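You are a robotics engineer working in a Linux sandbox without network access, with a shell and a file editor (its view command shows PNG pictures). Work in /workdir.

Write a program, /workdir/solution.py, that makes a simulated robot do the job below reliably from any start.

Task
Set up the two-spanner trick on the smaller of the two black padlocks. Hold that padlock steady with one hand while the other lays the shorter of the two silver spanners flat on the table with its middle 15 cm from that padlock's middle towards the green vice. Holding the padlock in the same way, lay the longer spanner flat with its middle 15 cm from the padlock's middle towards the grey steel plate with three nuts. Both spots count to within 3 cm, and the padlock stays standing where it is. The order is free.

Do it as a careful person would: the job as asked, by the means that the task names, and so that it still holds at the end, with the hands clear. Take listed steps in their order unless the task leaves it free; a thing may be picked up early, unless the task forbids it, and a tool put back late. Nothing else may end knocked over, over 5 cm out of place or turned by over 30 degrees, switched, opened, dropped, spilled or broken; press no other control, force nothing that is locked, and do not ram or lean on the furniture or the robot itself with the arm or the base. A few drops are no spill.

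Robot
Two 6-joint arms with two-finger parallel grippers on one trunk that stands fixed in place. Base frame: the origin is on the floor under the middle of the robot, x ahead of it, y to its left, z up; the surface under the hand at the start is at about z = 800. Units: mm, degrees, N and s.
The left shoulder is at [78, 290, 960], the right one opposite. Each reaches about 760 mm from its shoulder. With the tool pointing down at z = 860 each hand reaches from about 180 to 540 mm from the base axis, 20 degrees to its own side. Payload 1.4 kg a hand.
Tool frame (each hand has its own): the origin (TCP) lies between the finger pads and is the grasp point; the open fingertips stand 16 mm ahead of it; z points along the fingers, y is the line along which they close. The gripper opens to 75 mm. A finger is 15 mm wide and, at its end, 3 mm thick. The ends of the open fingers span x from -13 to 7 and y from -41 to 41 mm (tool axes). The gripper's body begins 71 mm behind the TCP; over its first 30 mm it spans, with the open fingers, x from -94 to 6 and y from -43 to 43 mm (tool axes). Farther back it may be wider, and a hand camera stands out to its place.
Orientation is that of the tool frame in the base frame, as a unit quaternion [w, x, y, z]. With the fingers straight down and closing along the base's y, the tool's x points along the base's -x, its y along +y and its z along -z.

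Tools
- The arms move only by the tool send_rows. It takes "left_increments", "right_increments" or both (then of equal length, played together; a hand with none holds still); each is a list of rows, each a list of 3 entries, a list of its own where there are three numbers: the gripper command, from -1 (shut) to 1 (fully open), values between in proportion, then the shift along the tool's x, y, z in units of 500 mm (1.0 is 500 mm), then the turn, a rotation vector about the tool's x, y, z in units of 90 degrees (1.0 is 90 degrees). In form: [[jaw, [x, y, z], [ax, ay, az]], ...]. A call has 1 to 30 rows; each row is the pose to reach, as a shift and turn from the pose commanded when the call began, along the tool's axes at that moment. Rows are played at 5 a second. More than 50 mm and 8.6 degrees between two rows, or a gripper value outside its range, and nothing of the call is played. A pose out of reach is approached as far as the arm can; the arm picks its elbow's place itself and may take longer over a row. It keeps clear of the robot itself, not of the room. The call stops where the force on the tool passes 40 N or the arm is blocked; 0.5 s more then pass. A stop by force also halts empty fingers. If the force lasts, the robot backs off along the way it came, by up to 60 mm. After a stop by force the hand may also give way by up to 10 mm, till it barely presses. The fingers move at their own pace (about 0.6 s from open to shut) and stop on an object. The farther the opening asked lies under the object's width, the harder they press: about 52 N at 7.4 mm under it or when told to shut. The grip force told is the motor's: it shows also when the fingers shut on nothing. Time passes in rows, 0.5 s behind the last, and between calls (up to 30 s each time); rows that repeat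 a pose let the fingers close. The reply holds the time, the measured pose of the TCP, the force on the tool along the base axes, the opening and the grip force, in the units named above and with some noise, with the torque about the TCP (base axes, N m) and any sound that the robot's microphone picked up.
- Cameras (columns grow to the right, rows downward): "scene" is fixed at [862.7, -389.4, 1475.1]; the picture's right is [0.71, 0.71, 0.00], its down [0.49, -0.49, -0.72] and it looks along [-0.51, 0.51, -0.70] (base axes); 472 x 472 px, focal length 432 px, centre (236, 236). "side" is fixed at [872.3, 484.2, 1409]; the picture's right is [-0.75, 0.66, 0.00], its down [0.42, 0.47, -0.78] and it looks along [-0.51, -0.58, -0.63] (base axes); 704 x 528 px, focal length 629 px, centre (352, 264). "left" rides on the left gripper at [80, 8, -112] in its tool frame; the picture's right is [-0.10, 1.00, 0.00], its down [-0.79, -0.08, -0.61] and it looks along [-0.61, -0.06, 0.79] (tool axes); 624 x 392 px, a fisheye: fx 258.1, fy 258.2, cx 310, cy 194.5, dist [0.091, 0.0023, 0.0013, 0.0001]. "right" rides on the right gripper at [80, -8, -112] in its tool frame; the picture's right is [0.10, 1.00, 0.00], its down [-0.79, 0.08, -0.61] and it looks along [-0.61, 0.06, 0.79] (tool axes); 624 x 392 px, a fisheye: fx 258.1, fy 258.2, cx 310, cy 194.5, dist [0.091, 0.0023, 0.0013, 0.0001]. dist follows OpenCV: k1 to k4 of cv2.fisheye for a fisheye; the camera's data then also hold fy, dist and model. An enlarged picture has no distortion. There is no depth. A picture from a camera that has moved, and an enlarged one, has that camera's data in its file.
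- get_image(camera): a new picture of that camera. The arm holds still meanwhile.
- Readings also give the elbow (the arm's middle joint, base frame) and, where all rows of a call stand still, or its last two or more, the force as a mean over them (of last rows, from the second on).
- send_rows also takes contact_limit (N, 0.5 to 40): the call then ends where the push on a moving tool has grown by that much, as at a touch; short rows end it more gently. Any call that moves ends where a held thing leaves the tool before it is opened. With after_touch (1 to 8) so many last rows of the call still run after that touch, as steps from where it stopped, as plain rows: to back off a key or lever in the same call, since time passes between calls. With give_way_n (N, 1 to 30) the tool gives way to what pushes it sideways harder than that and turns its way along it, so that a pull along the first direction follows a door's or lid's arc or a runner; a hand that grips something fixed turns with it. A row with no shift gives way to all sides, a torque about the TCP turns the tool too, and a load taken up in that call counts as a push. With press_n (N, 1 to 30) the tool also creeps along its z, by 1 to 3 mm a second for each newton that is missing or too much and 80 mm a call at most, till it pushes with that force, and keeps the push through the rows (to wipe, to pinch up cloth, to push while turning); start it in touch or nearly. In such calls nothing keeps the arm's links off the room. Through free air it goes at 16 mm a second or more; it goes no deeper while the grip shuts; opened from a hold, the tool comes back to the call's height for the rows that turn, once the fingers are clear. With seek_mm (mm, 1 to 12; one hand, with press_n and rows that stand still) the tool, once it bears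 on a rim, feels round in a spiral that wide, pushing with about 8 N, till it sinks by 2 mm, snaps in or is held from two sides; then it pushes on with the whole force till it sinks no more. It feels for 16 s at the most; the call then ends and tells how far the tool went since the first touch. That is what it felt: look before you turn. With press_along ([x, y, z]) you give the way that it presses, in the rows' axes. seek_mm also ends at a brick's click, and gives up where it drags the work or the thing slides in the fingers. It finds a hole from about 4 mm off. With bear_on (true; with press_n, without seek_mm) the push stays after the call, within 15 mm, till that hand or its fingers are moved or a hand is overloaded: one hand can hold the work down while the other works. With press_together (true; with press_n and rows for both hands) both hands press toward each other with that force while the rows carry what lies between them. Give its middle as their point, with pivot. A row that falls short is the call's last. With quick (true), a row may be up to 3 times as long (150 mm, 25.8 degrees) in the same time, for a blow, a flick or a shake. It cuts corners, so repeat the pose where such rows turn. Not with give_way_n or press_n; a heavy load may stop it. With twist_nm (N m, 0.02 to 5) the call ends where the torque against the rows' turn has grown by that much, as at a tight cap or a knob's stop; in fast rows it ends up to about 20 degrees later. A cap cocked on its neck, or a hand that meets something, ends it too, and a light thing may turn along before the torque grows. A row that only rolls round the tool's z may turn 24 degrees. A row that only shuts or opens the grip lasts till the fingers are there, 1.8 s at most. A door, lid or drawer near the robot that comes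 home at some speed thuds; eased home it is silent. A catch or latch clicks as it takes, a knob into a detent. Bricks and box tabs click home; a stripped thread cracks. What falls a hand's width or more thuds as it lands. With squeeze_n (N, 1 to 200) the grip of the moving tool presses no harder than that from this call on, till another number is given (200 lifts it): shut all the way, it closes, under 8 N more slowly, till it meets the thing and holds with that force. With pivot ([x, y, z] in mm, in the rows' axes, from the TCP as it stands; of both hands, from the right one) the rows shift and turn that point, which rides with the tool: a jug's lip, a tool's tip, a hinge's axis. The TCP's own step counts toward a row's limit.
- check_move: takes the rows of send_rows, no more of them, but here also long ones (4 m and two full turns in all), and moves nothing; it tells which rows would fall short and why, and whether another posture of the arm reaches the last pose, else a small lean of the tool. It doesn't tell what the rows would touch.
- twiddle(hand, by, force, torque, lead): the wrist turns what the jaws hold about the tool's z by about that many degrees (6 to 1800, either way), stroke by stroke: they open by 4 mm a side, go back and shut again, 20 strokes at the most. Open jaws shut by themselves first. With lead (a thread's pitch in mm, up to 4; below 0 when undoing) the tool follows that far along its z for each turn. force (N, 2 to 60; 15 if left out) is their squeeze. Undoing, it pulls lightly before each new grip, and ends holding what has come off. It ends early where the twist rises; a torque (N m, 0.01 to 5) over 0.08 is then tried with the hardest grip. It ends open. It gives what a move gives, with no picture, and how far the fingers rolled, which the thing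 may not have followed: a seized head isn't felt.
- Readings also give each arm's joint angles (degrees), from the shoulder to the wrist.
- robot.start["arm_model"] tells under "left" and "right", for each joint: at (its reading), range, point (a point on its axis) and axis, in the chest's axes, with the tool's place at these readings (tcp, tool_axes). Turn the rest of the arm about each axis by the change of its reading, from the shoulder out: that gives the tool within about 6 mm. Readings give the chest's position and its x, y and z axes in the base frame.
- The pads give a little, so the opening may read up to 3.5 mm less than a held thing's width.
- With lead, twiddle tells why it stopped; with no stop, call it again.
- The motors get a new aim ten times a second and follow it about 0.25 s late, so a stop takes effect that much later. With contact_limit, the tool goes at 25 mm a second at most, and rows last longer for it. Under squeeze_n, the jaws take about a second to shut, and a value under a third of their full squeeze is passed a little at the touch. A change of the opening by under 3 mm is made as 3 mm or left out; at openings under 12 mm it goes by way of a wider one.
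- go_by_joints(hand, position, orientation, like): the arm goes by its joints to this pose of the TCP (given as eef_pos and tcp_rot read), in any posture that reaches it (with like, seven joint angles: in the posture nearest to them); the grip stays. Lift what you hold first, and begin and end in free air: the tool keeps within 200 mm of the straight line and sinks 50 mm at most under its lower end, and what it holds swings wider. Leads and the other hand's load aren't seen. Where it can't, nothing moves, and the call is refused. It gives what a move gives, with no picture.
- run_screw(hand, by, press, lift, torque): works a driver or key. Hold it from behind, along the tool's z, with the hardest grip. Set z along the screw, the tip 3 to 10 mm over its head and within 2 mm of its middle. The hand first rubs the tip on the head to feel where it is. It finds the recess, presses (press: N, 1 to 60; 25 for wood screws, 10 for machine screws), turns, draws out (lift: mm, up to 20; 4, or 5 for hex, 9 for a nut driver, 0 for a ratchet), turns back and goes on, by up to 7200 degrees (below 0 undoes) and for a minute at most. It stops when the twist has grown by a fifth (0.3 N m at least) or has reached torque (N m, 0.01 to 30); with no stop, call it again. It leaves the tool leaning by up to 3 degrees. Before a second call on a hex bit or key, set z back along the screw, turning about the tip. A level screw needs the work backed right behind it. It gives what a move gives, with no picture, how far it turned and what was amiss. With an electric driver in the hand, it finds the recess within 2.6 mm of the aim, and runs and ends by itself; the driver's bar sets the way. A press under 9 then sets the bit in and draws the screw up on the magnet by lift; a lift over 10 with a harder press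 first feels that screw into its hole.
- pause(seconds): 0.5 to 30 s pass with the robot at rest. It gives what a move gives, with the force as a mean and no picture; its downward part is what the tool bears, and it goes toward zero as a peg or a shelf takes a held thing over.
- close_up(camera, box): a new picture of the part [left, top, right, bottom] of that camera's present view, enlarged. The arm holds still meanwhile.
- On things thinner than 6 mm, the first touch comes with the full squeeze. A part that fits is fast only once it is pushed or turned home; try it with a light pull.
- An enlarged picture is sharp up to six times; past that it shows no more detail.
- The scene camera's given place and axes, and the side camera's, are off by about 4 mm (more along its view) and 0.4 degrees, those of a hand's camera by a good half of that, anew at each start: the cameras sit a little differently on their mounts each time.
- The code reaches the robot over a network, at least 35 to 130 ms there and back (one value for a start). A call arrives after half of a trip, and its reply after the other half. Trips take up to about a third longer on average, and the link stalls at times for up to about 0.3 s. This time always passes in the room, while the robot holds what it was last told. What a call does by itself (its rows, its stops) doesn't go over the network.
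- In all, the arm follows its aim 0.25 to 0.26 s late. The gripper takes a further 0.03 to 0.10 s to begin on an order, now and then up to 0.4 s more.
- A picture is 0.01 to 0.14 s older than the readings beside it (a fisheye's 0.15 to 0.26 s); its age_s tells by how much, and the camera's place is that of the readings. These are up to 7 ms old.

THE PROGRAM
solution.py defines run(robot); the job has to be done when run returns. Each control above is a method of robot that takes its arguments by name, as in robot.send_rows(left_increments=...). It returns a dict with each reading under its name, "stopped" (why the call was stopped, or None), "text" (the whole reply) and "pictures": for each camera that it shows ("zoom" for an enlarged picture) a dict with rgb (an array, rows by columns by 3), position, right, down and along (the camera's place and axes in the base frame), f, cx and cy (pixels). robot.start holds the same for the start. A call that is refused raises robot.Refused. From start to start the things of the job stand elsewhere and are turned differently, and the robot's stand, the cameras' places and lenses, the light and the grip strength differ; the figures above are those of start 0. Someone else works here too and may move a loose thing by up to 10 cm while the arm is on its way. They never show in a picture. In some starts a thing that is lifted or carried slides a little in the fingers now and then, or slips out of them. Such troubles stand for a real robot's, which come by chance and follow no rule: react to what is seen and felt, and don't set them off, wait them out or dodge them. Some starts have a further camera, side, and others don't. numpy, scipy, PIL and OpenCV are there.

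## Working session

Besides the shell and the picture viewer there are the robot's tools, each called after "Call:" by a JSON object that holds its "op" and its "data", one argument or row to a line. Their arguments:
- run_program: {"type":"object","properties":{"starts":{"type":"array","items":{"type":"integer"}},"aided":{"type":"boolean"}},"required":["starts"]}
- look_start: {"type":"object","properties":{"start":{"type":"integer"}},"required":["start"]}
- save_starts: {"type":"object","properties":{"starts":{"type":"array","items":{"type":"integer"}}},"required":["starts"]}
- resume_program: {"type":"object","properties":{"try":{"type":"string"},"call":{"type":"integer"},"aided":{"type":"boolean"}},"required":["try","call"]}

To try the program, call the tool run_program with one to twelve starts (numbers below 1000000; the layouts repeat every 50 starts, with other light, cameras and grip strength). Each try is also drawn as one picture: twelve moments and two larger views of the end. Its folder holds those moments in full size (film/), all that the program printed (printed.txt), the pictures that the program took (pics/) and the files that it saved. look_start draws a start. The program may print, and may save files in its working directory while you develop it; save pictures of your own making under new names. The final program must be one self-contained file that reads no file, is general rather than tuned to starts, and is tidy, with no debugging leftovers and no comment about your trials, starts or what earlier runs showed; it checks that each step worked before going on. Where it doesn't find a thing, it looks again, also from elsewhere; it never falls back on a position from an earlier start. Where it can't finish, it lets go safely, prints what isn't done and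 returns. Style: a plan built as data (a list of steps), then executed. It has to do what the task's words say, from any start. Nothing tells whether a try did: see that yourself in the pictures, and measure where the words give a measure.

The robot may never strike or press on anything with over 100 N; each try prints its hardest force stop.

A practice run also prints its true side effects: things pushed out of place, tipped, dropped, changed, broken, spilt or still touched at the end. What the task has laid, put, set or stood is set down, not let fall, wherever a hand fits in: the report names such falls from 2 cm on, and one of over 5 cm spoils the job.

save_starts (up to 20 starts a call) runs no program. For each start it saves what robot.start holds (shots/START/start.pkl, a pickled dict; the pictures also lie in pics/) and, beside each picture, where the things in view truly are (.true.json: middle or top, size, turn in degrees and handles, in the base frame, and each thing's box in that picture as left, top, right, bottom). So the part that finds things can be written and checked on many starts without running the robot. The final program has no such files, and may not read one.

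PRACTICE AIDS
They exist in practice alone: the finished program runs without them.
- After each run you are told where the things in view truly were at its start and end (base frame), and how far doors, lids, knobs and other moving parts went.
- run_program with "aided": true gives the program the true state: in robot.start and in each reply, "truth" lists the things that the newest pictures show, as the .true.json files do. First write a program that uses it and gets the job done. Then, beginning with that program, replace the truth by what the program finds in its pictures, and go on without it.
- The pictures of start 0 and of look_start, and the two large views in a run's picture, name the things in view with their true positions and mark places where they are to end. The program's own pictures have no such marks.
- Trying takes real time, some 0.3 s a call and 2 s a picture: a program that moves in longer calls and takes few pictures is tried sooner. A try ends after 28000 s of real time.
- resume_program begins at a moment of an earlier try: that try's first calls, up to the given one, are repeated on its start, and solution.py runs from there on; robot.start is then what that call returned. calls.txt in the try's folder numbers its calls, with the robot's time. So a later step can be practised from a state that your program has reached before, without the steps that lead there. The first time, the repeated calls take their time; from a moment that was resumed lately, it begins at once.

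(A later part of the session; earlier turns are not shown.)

View /workdir/dev/o.jpg

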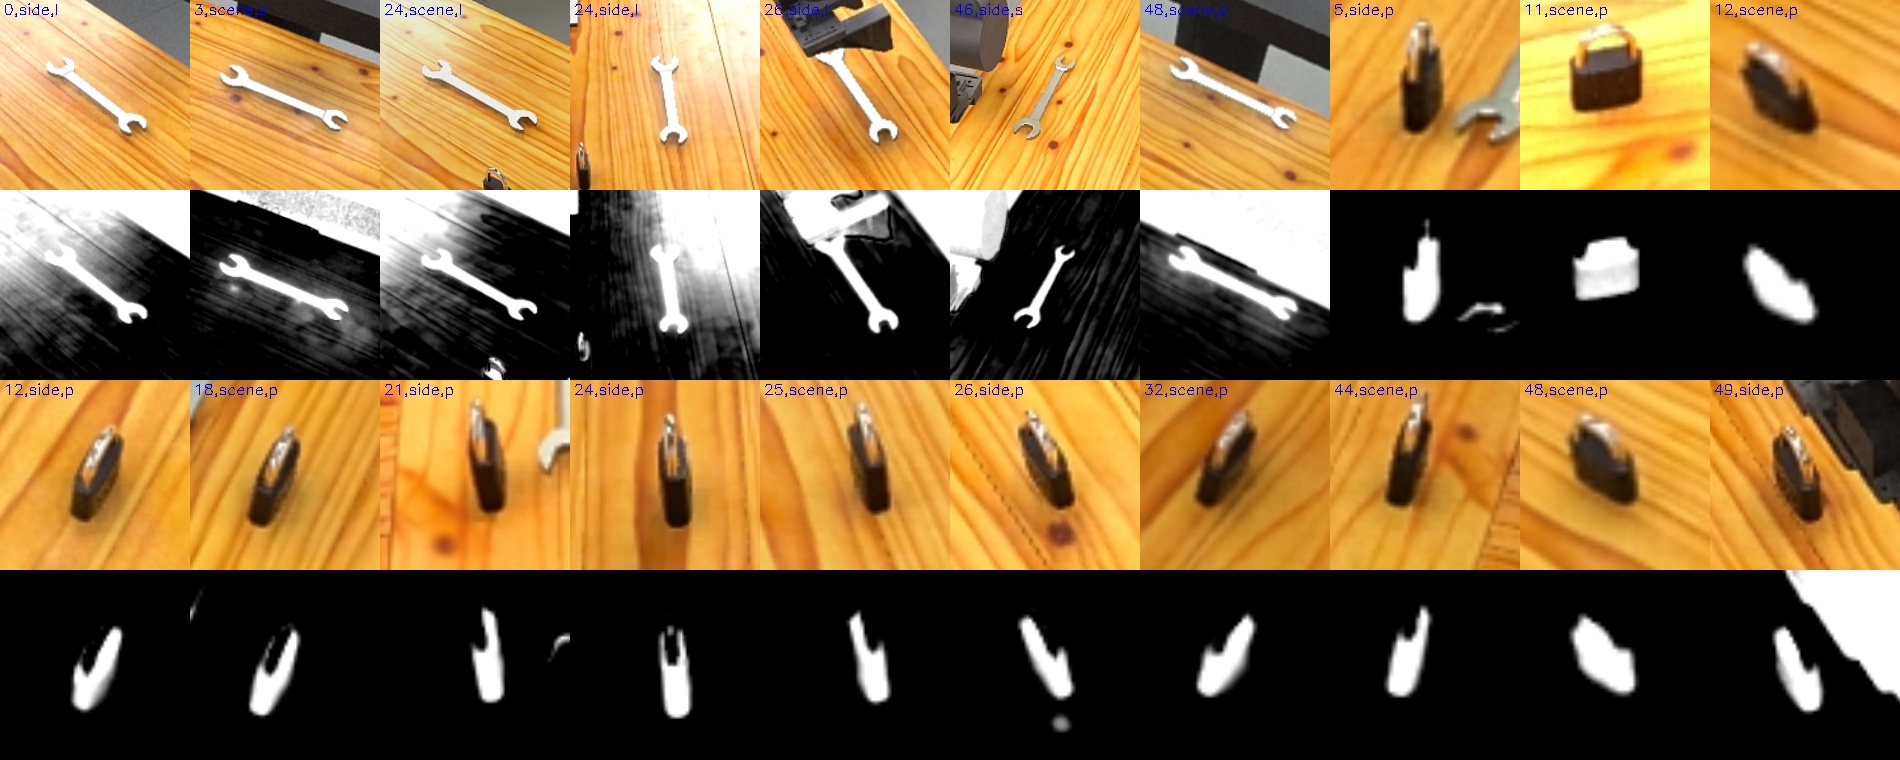

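```bash
cd /workdir/dev && ls -la && cat p0_head.py
```

```text
total 6700
drwxr-xr-x 2 agent agent    4096 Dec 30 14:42 .
drwxr-xr-x 7 agent agent    4096 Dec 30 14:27 ..
-rw-r--r-- 1 agent agent     445 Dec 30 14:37 build.py
-rw-r--r-- 1 agent agent    1277 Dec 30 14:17 common.py
-rw-r--r-- 1 agent agent  377993 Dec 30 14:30 geo.jpg
-rw-r--r-- 1 agent agent    3556 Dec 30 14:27 lib0.py
-rw-r--r-- 1 agent agent 1140721 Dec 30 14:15 m_scene0.jpg
-rw-r--r-- 1 agent agent 1131056 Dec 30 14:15 m_scene1.jpg
-rw-r--r-- 1 agent agent 1355977 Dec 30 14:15 m_side0.jpg
-rw-r--r-- 1 agent agent 1352073 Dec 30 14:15 m_side1.jpg
-rw-r--r-- 1 agent agent  335580 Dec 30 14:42 o.jpg
-rw-r--r-- 1 agent agent 1026419 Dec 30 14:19 o2.jpg
-rw-r--r-- 1 agent agent    2545 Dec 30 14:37 p0_head.py
-rw-r--r-- 1 agent agent   10031 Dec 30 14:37 p1_view.py
-rw-r--r-- 1 agent agent   10990 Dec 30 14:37 p2_find.py
-rw-r--r-- 1 agent agent    7650 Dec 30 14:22 p_view.py
-rw-r--r-- 1 agent agent   11014 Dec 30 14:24 reg.txt
-rw-r--r-- 1 agent agent   23570 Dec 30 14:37 sol.py
-rw-r--r-- 1 agent agent    1031 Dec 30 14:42 t_crop.py
-rw-r--r-- 1 agent agent    1091 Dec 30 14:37 t_find.py
-rw-r--r-- 1 agent agent    1791 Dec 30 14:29 t_geo.py
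-rw-r--r-- 1 agent agent     580 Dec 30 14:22 t_ov.py
-rw-r--r-- 1 agent agent     611 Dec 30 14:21 t_reg.py
-rw-r--r-- 1 agent agent    1199 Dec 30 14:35 t_sv.py
"""Lays two spanners beside a padlock, which the other hand holds steady each time.

Units are mm, degrees and N. All places are those of the scene camera's picture of the table.
The arms' readings are some degrees off, so a hand finds its true place by matching the wood's
grain in its own camera to that picture.
"""
from dataclasses import dataclass, replace
from itertools import combinations, product

import cv2
import numpy as np
from scipy import ndimage, optimize
from scipy.spatial.transform import Rotation

TABLE_Z = 800.0


class Setback(Exception):
    """A step didn't work out."""


def turn(vector):
    """Rotation matrix of a rotation vector."""
    return Rotation.from_rotvec(np.radians(vector)).as_matrix()


def turn_of(matrix):
    """Rotation vector of a rotation matrix."""
    return np.degrees(Rotation.from_matrix(matrix).as_rotvec())


def about(axis, angle):
    """Rotation matrices about x, y or z (0, 1, 2) for an array of angles."""
    angle = np.radians(angle)
    i, j = (axis + 1) % 3, (axis + 2) % 3
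    matrix = np.zeros(np.shape(angle) + (3, 3))
    matrix[..., axis, axis] = 1
    matrix[..., i, i] = matrix[..., j, j] = np.cos(angle)
    matrix[..., j, i] = np.sin(angle)
    matrix[..., i, j] = -np.sin(angle)
    return matrix


def heading(angle):
    return np.stack([np.cos(np.radians(angle)), np.sin(np.radians(angle))], -1)


def wrap(angle, period=180.0):
    return (angle + period / 2) % period - period / 2


def norm(vector):
    return np.linalg.norm(vector, axis=-1)


def ramp(value, low, high):
    return np.clip((value - low) / (high - low), 0, 1)


def on_table(xy, height=0.0):
    xy = np.asarray(xy, float)
    return np.concatenate([xy, np.full(xy.shape[:-1] + (1,), TABLE_Z + height)], -1)


def mesh(*lines):
    return np.stack(np.meshgrid(*lines, indexing="ij"), -1)


@dataclass
class Thing:
    """A box on the table: its middle, the direction of its long side and its size."""
    xy: np.ndarray
    yaw: float
    length: float
    width: float
    height: float
    match: float = 1.0

    def place(self, local):
        """Base coordinates of points given along and across the thing and above the table."""
        return np.asarray(local, float) @ about(2, self.yaw).T + on_table(self.xy)

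    def distance(self, points):
        local = (points - on_table(self.xy, self.height / 2)) @ about(2, self.yaw)
        beyond = np.abs(local) - np.array([self.length, self.width, self.height]) / 2
        return norm(np.maximum(beyond, 0)) + np.minimum(beyond.max(-1), 0)
```

```bash
cd /workdir/dev && cat p1_view.py
```

```text
# Pictures and the map of the table

MAP_X, MAP_Y, MAP_MM = (100.0, 1150.0), (-1000.0, 900.0), 1.5
GRAIN_SCALES = (5.0, 2.5, 1.3)


class View:
    """A picture with its camera's place (`at`) and axes (columns: right, down, along)."""

    def __init__(self, picture):
        self.rgb = np.ascontiguousarray(picture["rgb"][..., :3], np.uint8)
        self.at = np.array(picture["position"], float)
        u, _, vt = np.linalg.svd(np.array([picture[k] for k in ("right", "down", "along")], float).T)
        self.axes = u @ vt
        self.focal = np.array([picture["f"], picture.get("fy", picture["f"])], float)
        self.centre = np.array([picture["cx"], picture["cy"]], float) - 0.5
        self.lens = [*picture["dist"][::-1], 1] if picture.get("model") == "fisheye" else None
        self.clear = np.ones(self.rgb.shape[:2], np.float32)
        self.red, self.green, self.blue = cv2.split(cv2.GaussianBlur(self.rgb.astype(np.float32), (0, 0), 0.6))
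        self.orange = self.red - self.blue
        woody = (self.red > 40) & (self.orange > 0.35 * self.red) & (self.red > 0.9 * self.green)
        woody &= self.green > self.blue
        self.wood_red = np.percentile(self.red[woody], 60) if woody.any() else 255.0
        self.wood_orange = np.median(self.orange[woody]) if woody.any() else 160.0
        bright = (woody & (self.red > 0.55 * self.wood_red)).astype(np.uint8)
        self.wood = (woody * cv2.morphologyEx(bright, cv2.MORPH_CLOSE, np.ones((9, 9), np.uint8))).astype(np.float32)

    def project(self, points):
        """Pixels of points; far outside the picture for those that the lens doesn't cover."""
        q = (np.asarray(points, float) - self.at) @ self.axes
        if self.lens is None:
            scale, seen = 1 / np.maximum(q[..., 2], 1e-3), q[..., 2] > 1
        else:
            radius = np.hypot(q[..., 0], q[..., 1]) + 1e-9
            angle = np.arctan2(radius, q[..., 2])
            scale, seen = angle * np.polyval(self.lens, angle ** 2) / radius, angle < 1.08
        return np.where(seen[..., None], q[..., :2] * scale[..., None] * self.focal + self.centre, -1e4)

    def ray(self, pixel):
        q = (np.asarray(pixel, float) - self.centre) / self.focal
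        radius = np.linalg.norm(q) + 1e-9
        angle = np.arctan(radius)
        if self.lens is not None:
            for _ in range(10):
                angle = radius / np.polyval(self.lens, angle ** 2)
        return self.axes @ np.append(q / radius * np.sin(angle), np.cos(angle))

    def spot(self, pixel, height):
        """Where a pixel's ray passes this high over the table."""
        ray = self.ray(pixel)
        return (self.at + ray * (TABLE_Z + height - self.at[2]) / min(ray[2], -1e-3))[:2]

    def sample(self, image, points):
        """Values of an image of this view at a two-dimensional array of points; 0 outside it."""
        uv = self.project(points).astype(np.float32)
        return cv2.remap(image, uv[..., 0], uv[..., 1], cv2.INTER_LINEAR)

    def hide(self, corners, rim):
        """Marks what a convex body covers in the picture, and a rim round it, as not seen."""
        corners = np.asarray(corners, float)
        uv = self.project(np.concatenate([np.linspace(a, b, 8) for a, b in combinations(corners, 2)]))
        uv = uv[uv[:, 0] > -5000]
        if len(uv) > 2:
            outline = cv2.convexHull(uv.round().astype(np.int32))
            cv2.fillConvexPoly(self.clear, outline, 0)
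            cv2.polylines(self.clear, [outline], True, 0, 2 * rim + 1)


def blur(image, sigma):
    if sigma <= 5:
        return cv2.GaussianBlur(image, (0, 0), sigma)
    small = cv2.resize(image, None, fx=3 / sigma, fy=3 / sigma, interpolation=cv2.INTER_AREA)
    return cv2.resize(cv2.GaussianBlur(small, (0, 0), 3), image.shape[::-1], interpolation=cv2.INTER_LINEAR)


def grain(view, points):
    """The wood's pattern at a grid of table points, from coarse to fine, and where it is seen."""
    wood = cv2.erode(view.wood * view.clear, np.ones((5, 5), np.uint8), borderValue=0)
    seen = (view.sample(wood, points) > 0.99).astype(np.float32)
    light = view.sample(np.log(view.green + 0.5 * (view.red + view.blue) + 20), points)

    def mean(image, sigma):
        return blur(image * seen, sigma / MAP_MM) / (blur(seen, sigma / MAP_MM) + 1e-4)

    layers = []
    for scale in GRAIN_SCALES:
        band = mean(light, scale) - mean(light, 3 * scale)
        layers.append(np.clip(band / np.sqrt(mean(band ** 2, 50) + 2e-5), -4, 4) * seen)
    return layers, seen


class TableMap:
    """The table top seen from above, in which a camera can find its own place."""

    def __init__(self, view):
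        self.points = on_table(mesh(np.arange(*MAP_X, MAP_MM), np.arange(*MAP_Y, MAP_MM)))
        self.layers, self.seen = grain(view, self.points)
        self.bare = view.sample(view.wood, self.points) > 0.5
        self.covered = np.zeros_like(self.bare)

    def add(self, view):
        """Fills gaps from a view whose place is known."""
        layers, seen = grain(view, self.points)
        sharp = norm(self.points - view.at) ** 2 / (view.at[2] - TABLE_Z) < 4.5 * view.focal[0]
        new = (seen > self.seen) & sharp
        for mine, theirs in zip(self.layers + [self.seen], layers + [seen]):
            mine[new] = theirs[new]
        self.bare |= view.sample(view.wood * view.clear, self.points) > 0.5
        self.covered |= view.sample(view.clear, self.points) > 0.99

    @staticmethod
    def read(image, x, y):
        col, row = (y - MAP_Y[0]) / MAP_MM, (x - MAP_X[0]) / MAP_MM
        return cv2.remap(image, col.astype(np.float32), row.astype(np.float32), cv2.INTER_LINEAR)

    def top(self):
        """Where the table's top is, bare or not."""
        bare = cv2.morphologyEx(self.bare.astype(np.uint8), cv2.MORPH_OPEN, np.ones((31, 31), np.uint8))
        inside = np.zeros(bare.shape, np.float32)
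        return cv2.fillConvexPoly(inside, cv2.convexHull(cv2.findNonZero(bare)), 1)

    def clutter(self):
        """Boxes round whatever stands on the wood."""
        inner = cv2.erode(self.top(), np.ones((25, 25), np.uint8)) > 0
        other = cv2.morphologyEx((inner & self.covered & ~self.bare).astype(np.uint8), cv2.MORPH_OPEN, np.ones((7, 7), np.uint8))
        labels, count = ndimage.label(other)
        return [box_round(self.points[labels == k][:, :2], 50.0) for k in range(1, count + 1)]

    def locate(self, view, pivot, span, pitch):
        """Corrects the view's place by the grain, first trying turns about `pivot` of up to `span`
        degrees in steps of `pitch`. Returns how well the grain then matches, from 0 to 1."""
        height = view.at[2] - TABLE_Z
        near = norm(self.points[..., :2] - view.at[:2]) < max(3.0 * height, 260)
        if height < 5 or not near.any():
            return 0.0
        part = ndimage.find_objects(near.astype(np.uint8))[0]
        layers, seen = grain(view, self.points[part])
        use = (seen > 0) & near[part] & (blur(self.seen, 15)[part] > 0.3)
        if use.sum() < 2000:
            return 0.0
        rays = self.points[part][use] - view.at
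        chance = norm(rays) ** -1.5
        pick = np.random.default_rng(0).choice(len(rays), 8000, p=chance / chance.sum())
        rays, values = rays[pick].astype(np.float32), [layer[use][pick] for layer in layers]
        steps = np.array([0.05] * 3 + [0.3] * 3)
        prior = np.diag([1 / 6.0] * 3 + [1 / 10.0] * 3) ** 2 / 100

        def placed(errors):
            turns = turn(errors[:, :3])
            return pivot + turns @ (view.at - pivot) + errors[:, 3:], turns

        def look(image, errors, count):
            at, turns = (a.astype(np.float32) for a in placed(errors))
            x, y, z = np.moveaxis(turns @ rays[:count].T, 1, 0)
            reach = (TABLE_Z - at[:, 2:]) / np.minimum(z, -1e-3)
            return self.read(image, at[:, :1] + reach * x, at[:, 1:2] + reach * y)

        def match(level, errors, count):
            got, own = look(self.layers[level], errors, count), values[level][:count]
            return got @ own / np.sqrt((got ** 2).sum(1) * (own @ own) + 1e-6)

        def refine(error, level, count):
            for _ in range(15):
                got = look(self.layers[level], error + np.vstack([0 * steps, np.diag(steps), -np.diag(steps)]), count)
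                miss = values[level][:count] - got[0]
                weight = (look(self.seen, error[None], count)[0] > 0.99) / np.sqrt(1 + (miss / 1.5) ** 2)
                slope = (got[1:7] - got[7:]).T / (2 * steps) * weight[:, None]
                step = np.linalg.solve(slope.T @ slope + count * prior, slope.T @ (miss * weight) - count * prior @ error)
                error = error + 1.3 * step
                if np.all(np.abs(step) < 0.1 * steps):
                    break
            return error

        line = np.arange(-span, span + 0.01, pitch)
        trials = np.pad(mesh(line, line, line), [(0, 0)] * 3 + [(0, 3)])
        score = np.array([match(0, plane.reshape(-1, 6), 1200) for plane in trials]).reshape(trials.shape[:3])
        peaks = score == ndimage.maximum_filter(score, 3)
        seeds = [np.zeros(6), *trials[peaks][np.argsort(-score[peaks])][:8]]
        found = np.array([refine(refine(seed, 0, 2000), 1, 2500) for seed in seeds])
        best = refine(refine(found[np.argmax(match(1, found, 8000))], 1, 8000), 2, 8000)[None]
        overlap = (look(self.seen, best, 8000) > 0.99).mean()
        quality = match(1, best, 8000)[0] / np.sqrt(max(overlap, 0.3))
        at, turns = placed(best)
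        view.at, view.axes = at[0], turns[0] @ view.axes
        return float(quality)


def box_round(xy, height):
    """The smallest box round some places; its match is the share of it that they fill."""
    middle, (length, width), yaw = cv2.minAreaRect(xy.astype(np.float32))
    if width > length:
        length, width, yaw = width, length, yaw + 90
    fill = len(xy) * MAP_MM ** 2 / ((length + MAP_MM) * (width + MAP_MM))
    return Thing(np.array(middle), wrap(yaw), length, width, height, fill)
```

```bash
cd /workdir/dev && cat p2_find.py
```

```text
# Finding the things

SPANNER_TOP = 6.0
PADLOCK_SIZE = np.array([38.0, 15.0, 33.0])
PADLOCK_TOP = 57.0


def best_fit(score, start, steps):
    """The parameters near `start` with the highest score."""
    start, steps = np.asarray(start, float), np.asarray(steps, float)
    simplex = np.vstack([np.zeros(len(start)), np.eye(len(start))])
    found = optimize.minimize(lambda x: -score(start + x * steps), simplex[0], method="Nelder-Mead",
                              options=dict(initial_simplex=simplex, xatol=0.03, fatol=np.inf))
    return start + found.x * steps


def greyness(view):
    return ramp((view.blue + 4) / (view.red + 8), 0.32, 0.72).astype(np.float32)


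def spanner_shape(offsets, yaw, length):
    """How far places lie outside a double open-ended spanner, and how far along it (0 to 1)."""
    u = np.abs(offsets @ heading(yaw)) / length
    v = np.abs(offsets @ heading(yaw + 90)) / length
    handle = np.maximum(v - 0.039, u - 0.36)
    head = np.maximum(np.hypot(u - 0.409, v) - 0.091, 0.044 - np.hypot(np.minimum(u - 0.42, 0), v))
    return np.minimum(handle, head) * length, 2 * u


def fit_spanner(view, guess, lift=0.0, measure=False):
    """The spanner near a guess, `lift` over the table. With `measure` its length is fitted too,
    for which both heads have to be in sight."""
    points = guess.place(mesh(np.arange(-135, 135, 1.2), np.arange(-45, 45, 1.2), [SPANNER_TOP + lift])[:, :, 0])
    clear = view.sample(view.clear, points) > 0.99
    grey, xy = view.sample(greyness(view), points)[clear], points[clear][:, :2]

    def shape(x):
        return spanner_shape(xy - x[:2], x[2], x[3] if measure else guess.length)

    def score(x):
        return (2 * grey - 1) @ ramp(shape(x)[0], 1.5, -1.5)

    size = 4 if measure else 3
    seeds = [np.array([*(guess.xy + heading(guess.yaw) * shift + heading(guess.yaw + 90) * aside), guess.yaw, guess.length + more])
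             for shift in range(-16, 17, 4) for aside in (-7, 0, 7) for more in ((-16, 0, 16) if measure else (0,))]
    x = best_fit(score, max(seeds, key=score)[:size], [3, 3, 2, 6][:size])
    length = x[3] if measure else guess.length
    outside, along = shape(x)
    matches = []
    for zone, least in ((along < 0.6, 250), (along > 0.66, 500 if measure else 170)):
        inner, outer = zone & (outside < -1), zone & (outside > 3) & (outside < 9)
        enough = inner.sum() > least * (length / 176) ** 2 and outer.any()
        matches.append(grey[inner].mean() - grey[outer].mean() if enough else 0.0)
    return Thing(x[:2], wrap(x[2]), length, 0.2 * length, 8.0, min(matches))


def find_spanners(view):
    """All spanners that lie in full sight."""
    points = on_table(mesh(np.arange(*MAP_X, 3.0), np.arange(*MAP_Y, 3.0)), SPANNER_TOP)
    grey = view.sample((2 * greyness(view) - 1) * view.clear, points)
    offsets = mesh(*[np.arange(-114, 115, 3.0)] * 2)
    yaws = np.arange(-90, 90, 6.0)
    scores = []
    for yaw in yaws:
        outside, along = spanner_shape(offsets, yaw, 190.0)
        inner, outer = (outside < 0) & (along < 0.8), (outside > 5) & (outside < 14) & (along < 0.8)
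        scores.append(cv2.filter2D(grey, -1, (inner / inner.sum() - outer / outer.sum()).astype(np.float32)))
    score, turned = np.max(scores, 0), yaws[np.argmax(scores, 0)]
    peaks = (score == ndimage.maximum_filter(score, 13)) & (score > 0.7)
    found = []
    for row, col in np.argwhere(peaks)[np.argsort(-score[peaks])][:8]:
        if all(other.distance(points[row, col]) > 5 for other in found):
            fit = fit_spanner(view, Thing(points[row, col, :2], turned[row, col], 190.0, 38.0, 8.0), measure=True)
            if fit.match > 0.55 and 150 < fit.length < 235:
                found.append(fit)
    return found


def blackness(view):
    return np.minimum(ramp(view.red / view.wood_red, 0.70, 0.45), ramp(view.orange / view.wood_orange, 0.65, 0.35))


def padlock_outline(count):
    """Points round the padlock's body as seen from above: a lens with blunt ends."""
    angle = np.linspace(0, 2 * np.pi, count, endpoint=False)
    u = np.sign(np.cos(angle)) * np.abs(np.cos(angle)) ** 0.35
    v = np.sign(np.sin(angle)) * np.abs(np.sin(angle)) ** 0.35 * (1 - 0.3 * u ** 2)
    return np.stack([u, v], -1) * PADLOCK_SIZE[:2] / 2


def shackle_line(count):
    """Points along the middle of the padlock's shackle."""
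    angle = np.linspace(-40, 220, count)
    bend = heading(np.clip(angle, 0, 180)) * 12.5
    leg = np.radians(np.abs(angle - np.clip(angle, 0, 180))) * 12.5
    return np.stack([bend[:, 0], 0 * angle, 41.5 + bend[:, 1] - leg], -1)


def fit_padlock(view, guess, measure=False):
    """The standing black padlock near a guess. With `measure` its size is fitted too."""
    body = np.array([(*point, z) for point in padlock_outline(36) for z in (0, PADLOCK_SIZE[2])])
    middle = view.project(on_table(guess.xy, 16))
    per_mm = view.focal[0] / np.linalg.norm(on_table(guess.xy, 16) - view.at)
    skip = max(1, int(per_mm / 1.2))
    pixels = mesh(*[np.arange(-int(50 * per_mm), int(50 * per_mm), skip) + int(c) for c in middle]).reshape(-1, 2)
    pixels = pixels[(pixels >= 0).all(1) & (pixels < view.clear.shape[::-1]).all(1)]
    pixels = pixels[view.clear[pixels[:, 1], pixels[:, 0]] > 0]
    black, wood = (image[pixels[:, 1], pixels[:, 0]] for image in (blackness(view), view.wood))
    if black.sum() < 20:
        return replace(guess, match=0.0)

    def seen(x, local):
        return view.project(replace(guess, xy=x[:2], yaw=x[2]).place(local * (x[3] if measure else 1)))

    def outside(x):
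        hull = cv2.convexHull(seen(x, body).astype(np.float32))[:, 0]
        edges = np.roll(hull, -1, 0) - hull
        normals = np.stack([edges[:, 1], -edges[:, 0]], -1) / (norm(edges)[:, None] + 1e-9)
        return (pixels @ normals.T - (hull * normals).sum(1)).max(1) / per_mm

    def score(x):
        return weight @ ramp(outside(x), skip / per_mm, -skip / per_mm)

    size, weight = 4 if measure else 3, 2 * black - 1
    turns = range(0, 180, 20) if measure else (0,)
    x = max((np.array([*guess.xy, guess.yaw + more, 1.0])[:size] for more in turns), key=score)
    for steps in ([4, 4, 10, 0.1], [1, 1, 5, 0.03]):
        x = best_fit(score, x, steps[:size])
        free = norm(pixels[:, None] - seen(x, shackle_line(16))).min(1) > 4.5 * per_mm
        weight = (2 * black - 1) * free
    distance, scale = outside(x), x[3] if measure else 1.0
    inner, outer = free & (distance < -1), free & (distance > 1.5) & (distance < 6)
    in_sight = (distance < 0).sum() * skip ** 2 / cv2.contourArea(cv2.convexHull(seen(x, body).astype(np.float32)))
    enough = inner.any() and outer.any() and in_sight > (0.85 if measure else 0.5)
    match = black[inner].mean() - black[outer].mean() if enough and (wood[outer].mean() > 0.5 or not measure) else 0.0
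    return Thing(x[:2], wrap(x[2]), *(PADLOCK_SIZE[:2] * scale), PADLOCK_TOP * scale, match)


def find_padlocks(view):
    """All standing black padlocks in full sight."""
    black = (blackness(view) * view.clear > 0.7) & (view.blue < view.red + 20)
    labels, count = ndimage.label(cv2.morphologyEx(black.astype(np.uint8), cv2.MORPH_OPEN, np.ones((3, 3), np.uint8)))
    found = []
    for k in range(1, count + 1):
        pixels = np.argwhere(labels == k)[:, ::-1]
        xy = view.spot(pixels.mean(0), 16)
        area = len(pixels) * (np.linalg.norm(on_table(xy) - view.at) / view.focal[0]) ** 2
        if 300 < area < 3000 and len(pixels) > 50 and MAP_X[0] < xy[0] < MAP_X[1] and MAP_Y[0] < xy[1] < MAP_Y[1]:
            fit = fit_padlock(view, Thing(xy, 0.0, *PADLOCK_SIZE), measure=True)
            if fit.match > 0.75 and 0.85 < fit.length / PADLOCK_SIZE[0] < 1.5:
                found.append(fit)
    return found


def find_plate(view):
    """The grey oblong plate: flat, four-cornered and with three nuts along its middle."""
    points = on_table(mesh(np.arange(*MAP_X, MAP_MM), np.arange(*MAP_Y, MAP_MM)), 6.0)
    grey = (view.sample(greyness(view) * view.clear, points) > 0.6).astype(np.uint8)
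    grey = ndimage.binary_fill_holes(cv2.morphologyEx(grey, cv2.MORPH_CLOSE, np.ones((5, 5), np.uint8)))
    labels, count = ndimage.label(cv2.morphologyEx(grey.astype(np.uint8), cv2.MORPH_OPEN, np.ones((21, 21), np.uint8)))
    found = []
    for k in range(1, count + 1):
        box = box_round(points[labels == k][:, :2], 30.0)
        if 220 < box.length < 310 and 60 < box.width < 115 and box.match > 0.8:
            around = box.place(mesh(np.linspace(-1, 1, 15) * (box.length / 2 + 10), np.array([-1, 1]) * (box.width / 2 + 10), [6.0])[:, :, 0])
            strip = box.place(mesh(np.linspace(-0.47, 0.47, 90) * box.length, np.arange(-12, 13, 2), [10.0])[:, :, 0])
            light = view.sample(view.green, strip)
            bumps = np.abs(light - np.median(light)).mean(1).reshape(9, 10).mean(1)
            if view.sample(view.clear, around).min() > 0.99 and bumps[[1, 4, 7]].mean() > 1.3 * bumps[[2, 3, 5, 6]].mean():
                found.append(box)
    return max(found, key=lambda box: box.match, default=None)


def find_vice(view):
    """The big green thing on the table, placed by the middle of its picture."""
    green = (view.green > 1.15 * view.red + 3) & (view.green > 1.02 * view.blue) & (view.green < 2.2 * view.blue)
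    green = cv2.morphologyEx((green * view.clear).astype(np.uint8), cv2.MORPH_OPEN, np.ones((3, 3), np.uint8))
    labels, count = ndimage.label(cv2.morphologyEx(green, cv2.MORPH_CLOSE, np.ones((9, 9), np.uint8)))
    if not count:
        return None
    blob = labels == 1 + np.argmax(np.bincount(labels.ravel())[1:])
    pixels = np.argwhere(blob)[:, ::-1]
    xy = view.spot(pixels.mean(0), 50)
    area = len(pixels) * (np.linalg.norm(on_table(xy, 50) - view.at) / view.focal[0]) ** 2
    rim = np.argwhere(cv2.dilate(blob.astype(np.uint8), np.ones((9, 9), np.uint8)) > blob)[::5, ::-1]
    beside = np.array([view.at + 100 * view.ray(pixel) for pixel in rim])
    whole = (view.sample(view.clear, beside[None]) > 0.5).mean() - 4 * np.mean(np.any((rim == 0) | (rim + 1 == view.clear.shape[::-1]), 1))
    return Thing(xy, 0.0, 200.0, 200.0, 140.0, whole) if 8000 < area < 60000 else None


def fingertips(view, expected):
    """Pixels of the open fingers' tips near the expected ones, if both stand against the wood."""
    found = []
    for u, v in expected.round().astype(int):
        window = np.s_[v - 16:v + 17, u - 16:u + 17]
        orange = cv2.resize(view.orange[window], None, fx=4, fy=4, interpolation=cv2.INTER_CUBIC)
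        labels, count = ndimage.label(orange < 0.5 * np.median(orange[:24]))
        rows, cols = np.nonzero(labels)
        if count != 1 or view.wood[window][:6].mean() < 0.95 or not 16 < rows.min() < 100:
            return None
        end = rows < rows.min() + 20
        if not 10 < end.sum() / 20 < 36:
            return None
        found.append((np.array([cols[end].mean(), rows[end].mean()]) - 1.5) / 4 + (u - 16, v - 16))
    return np.array(found)
```

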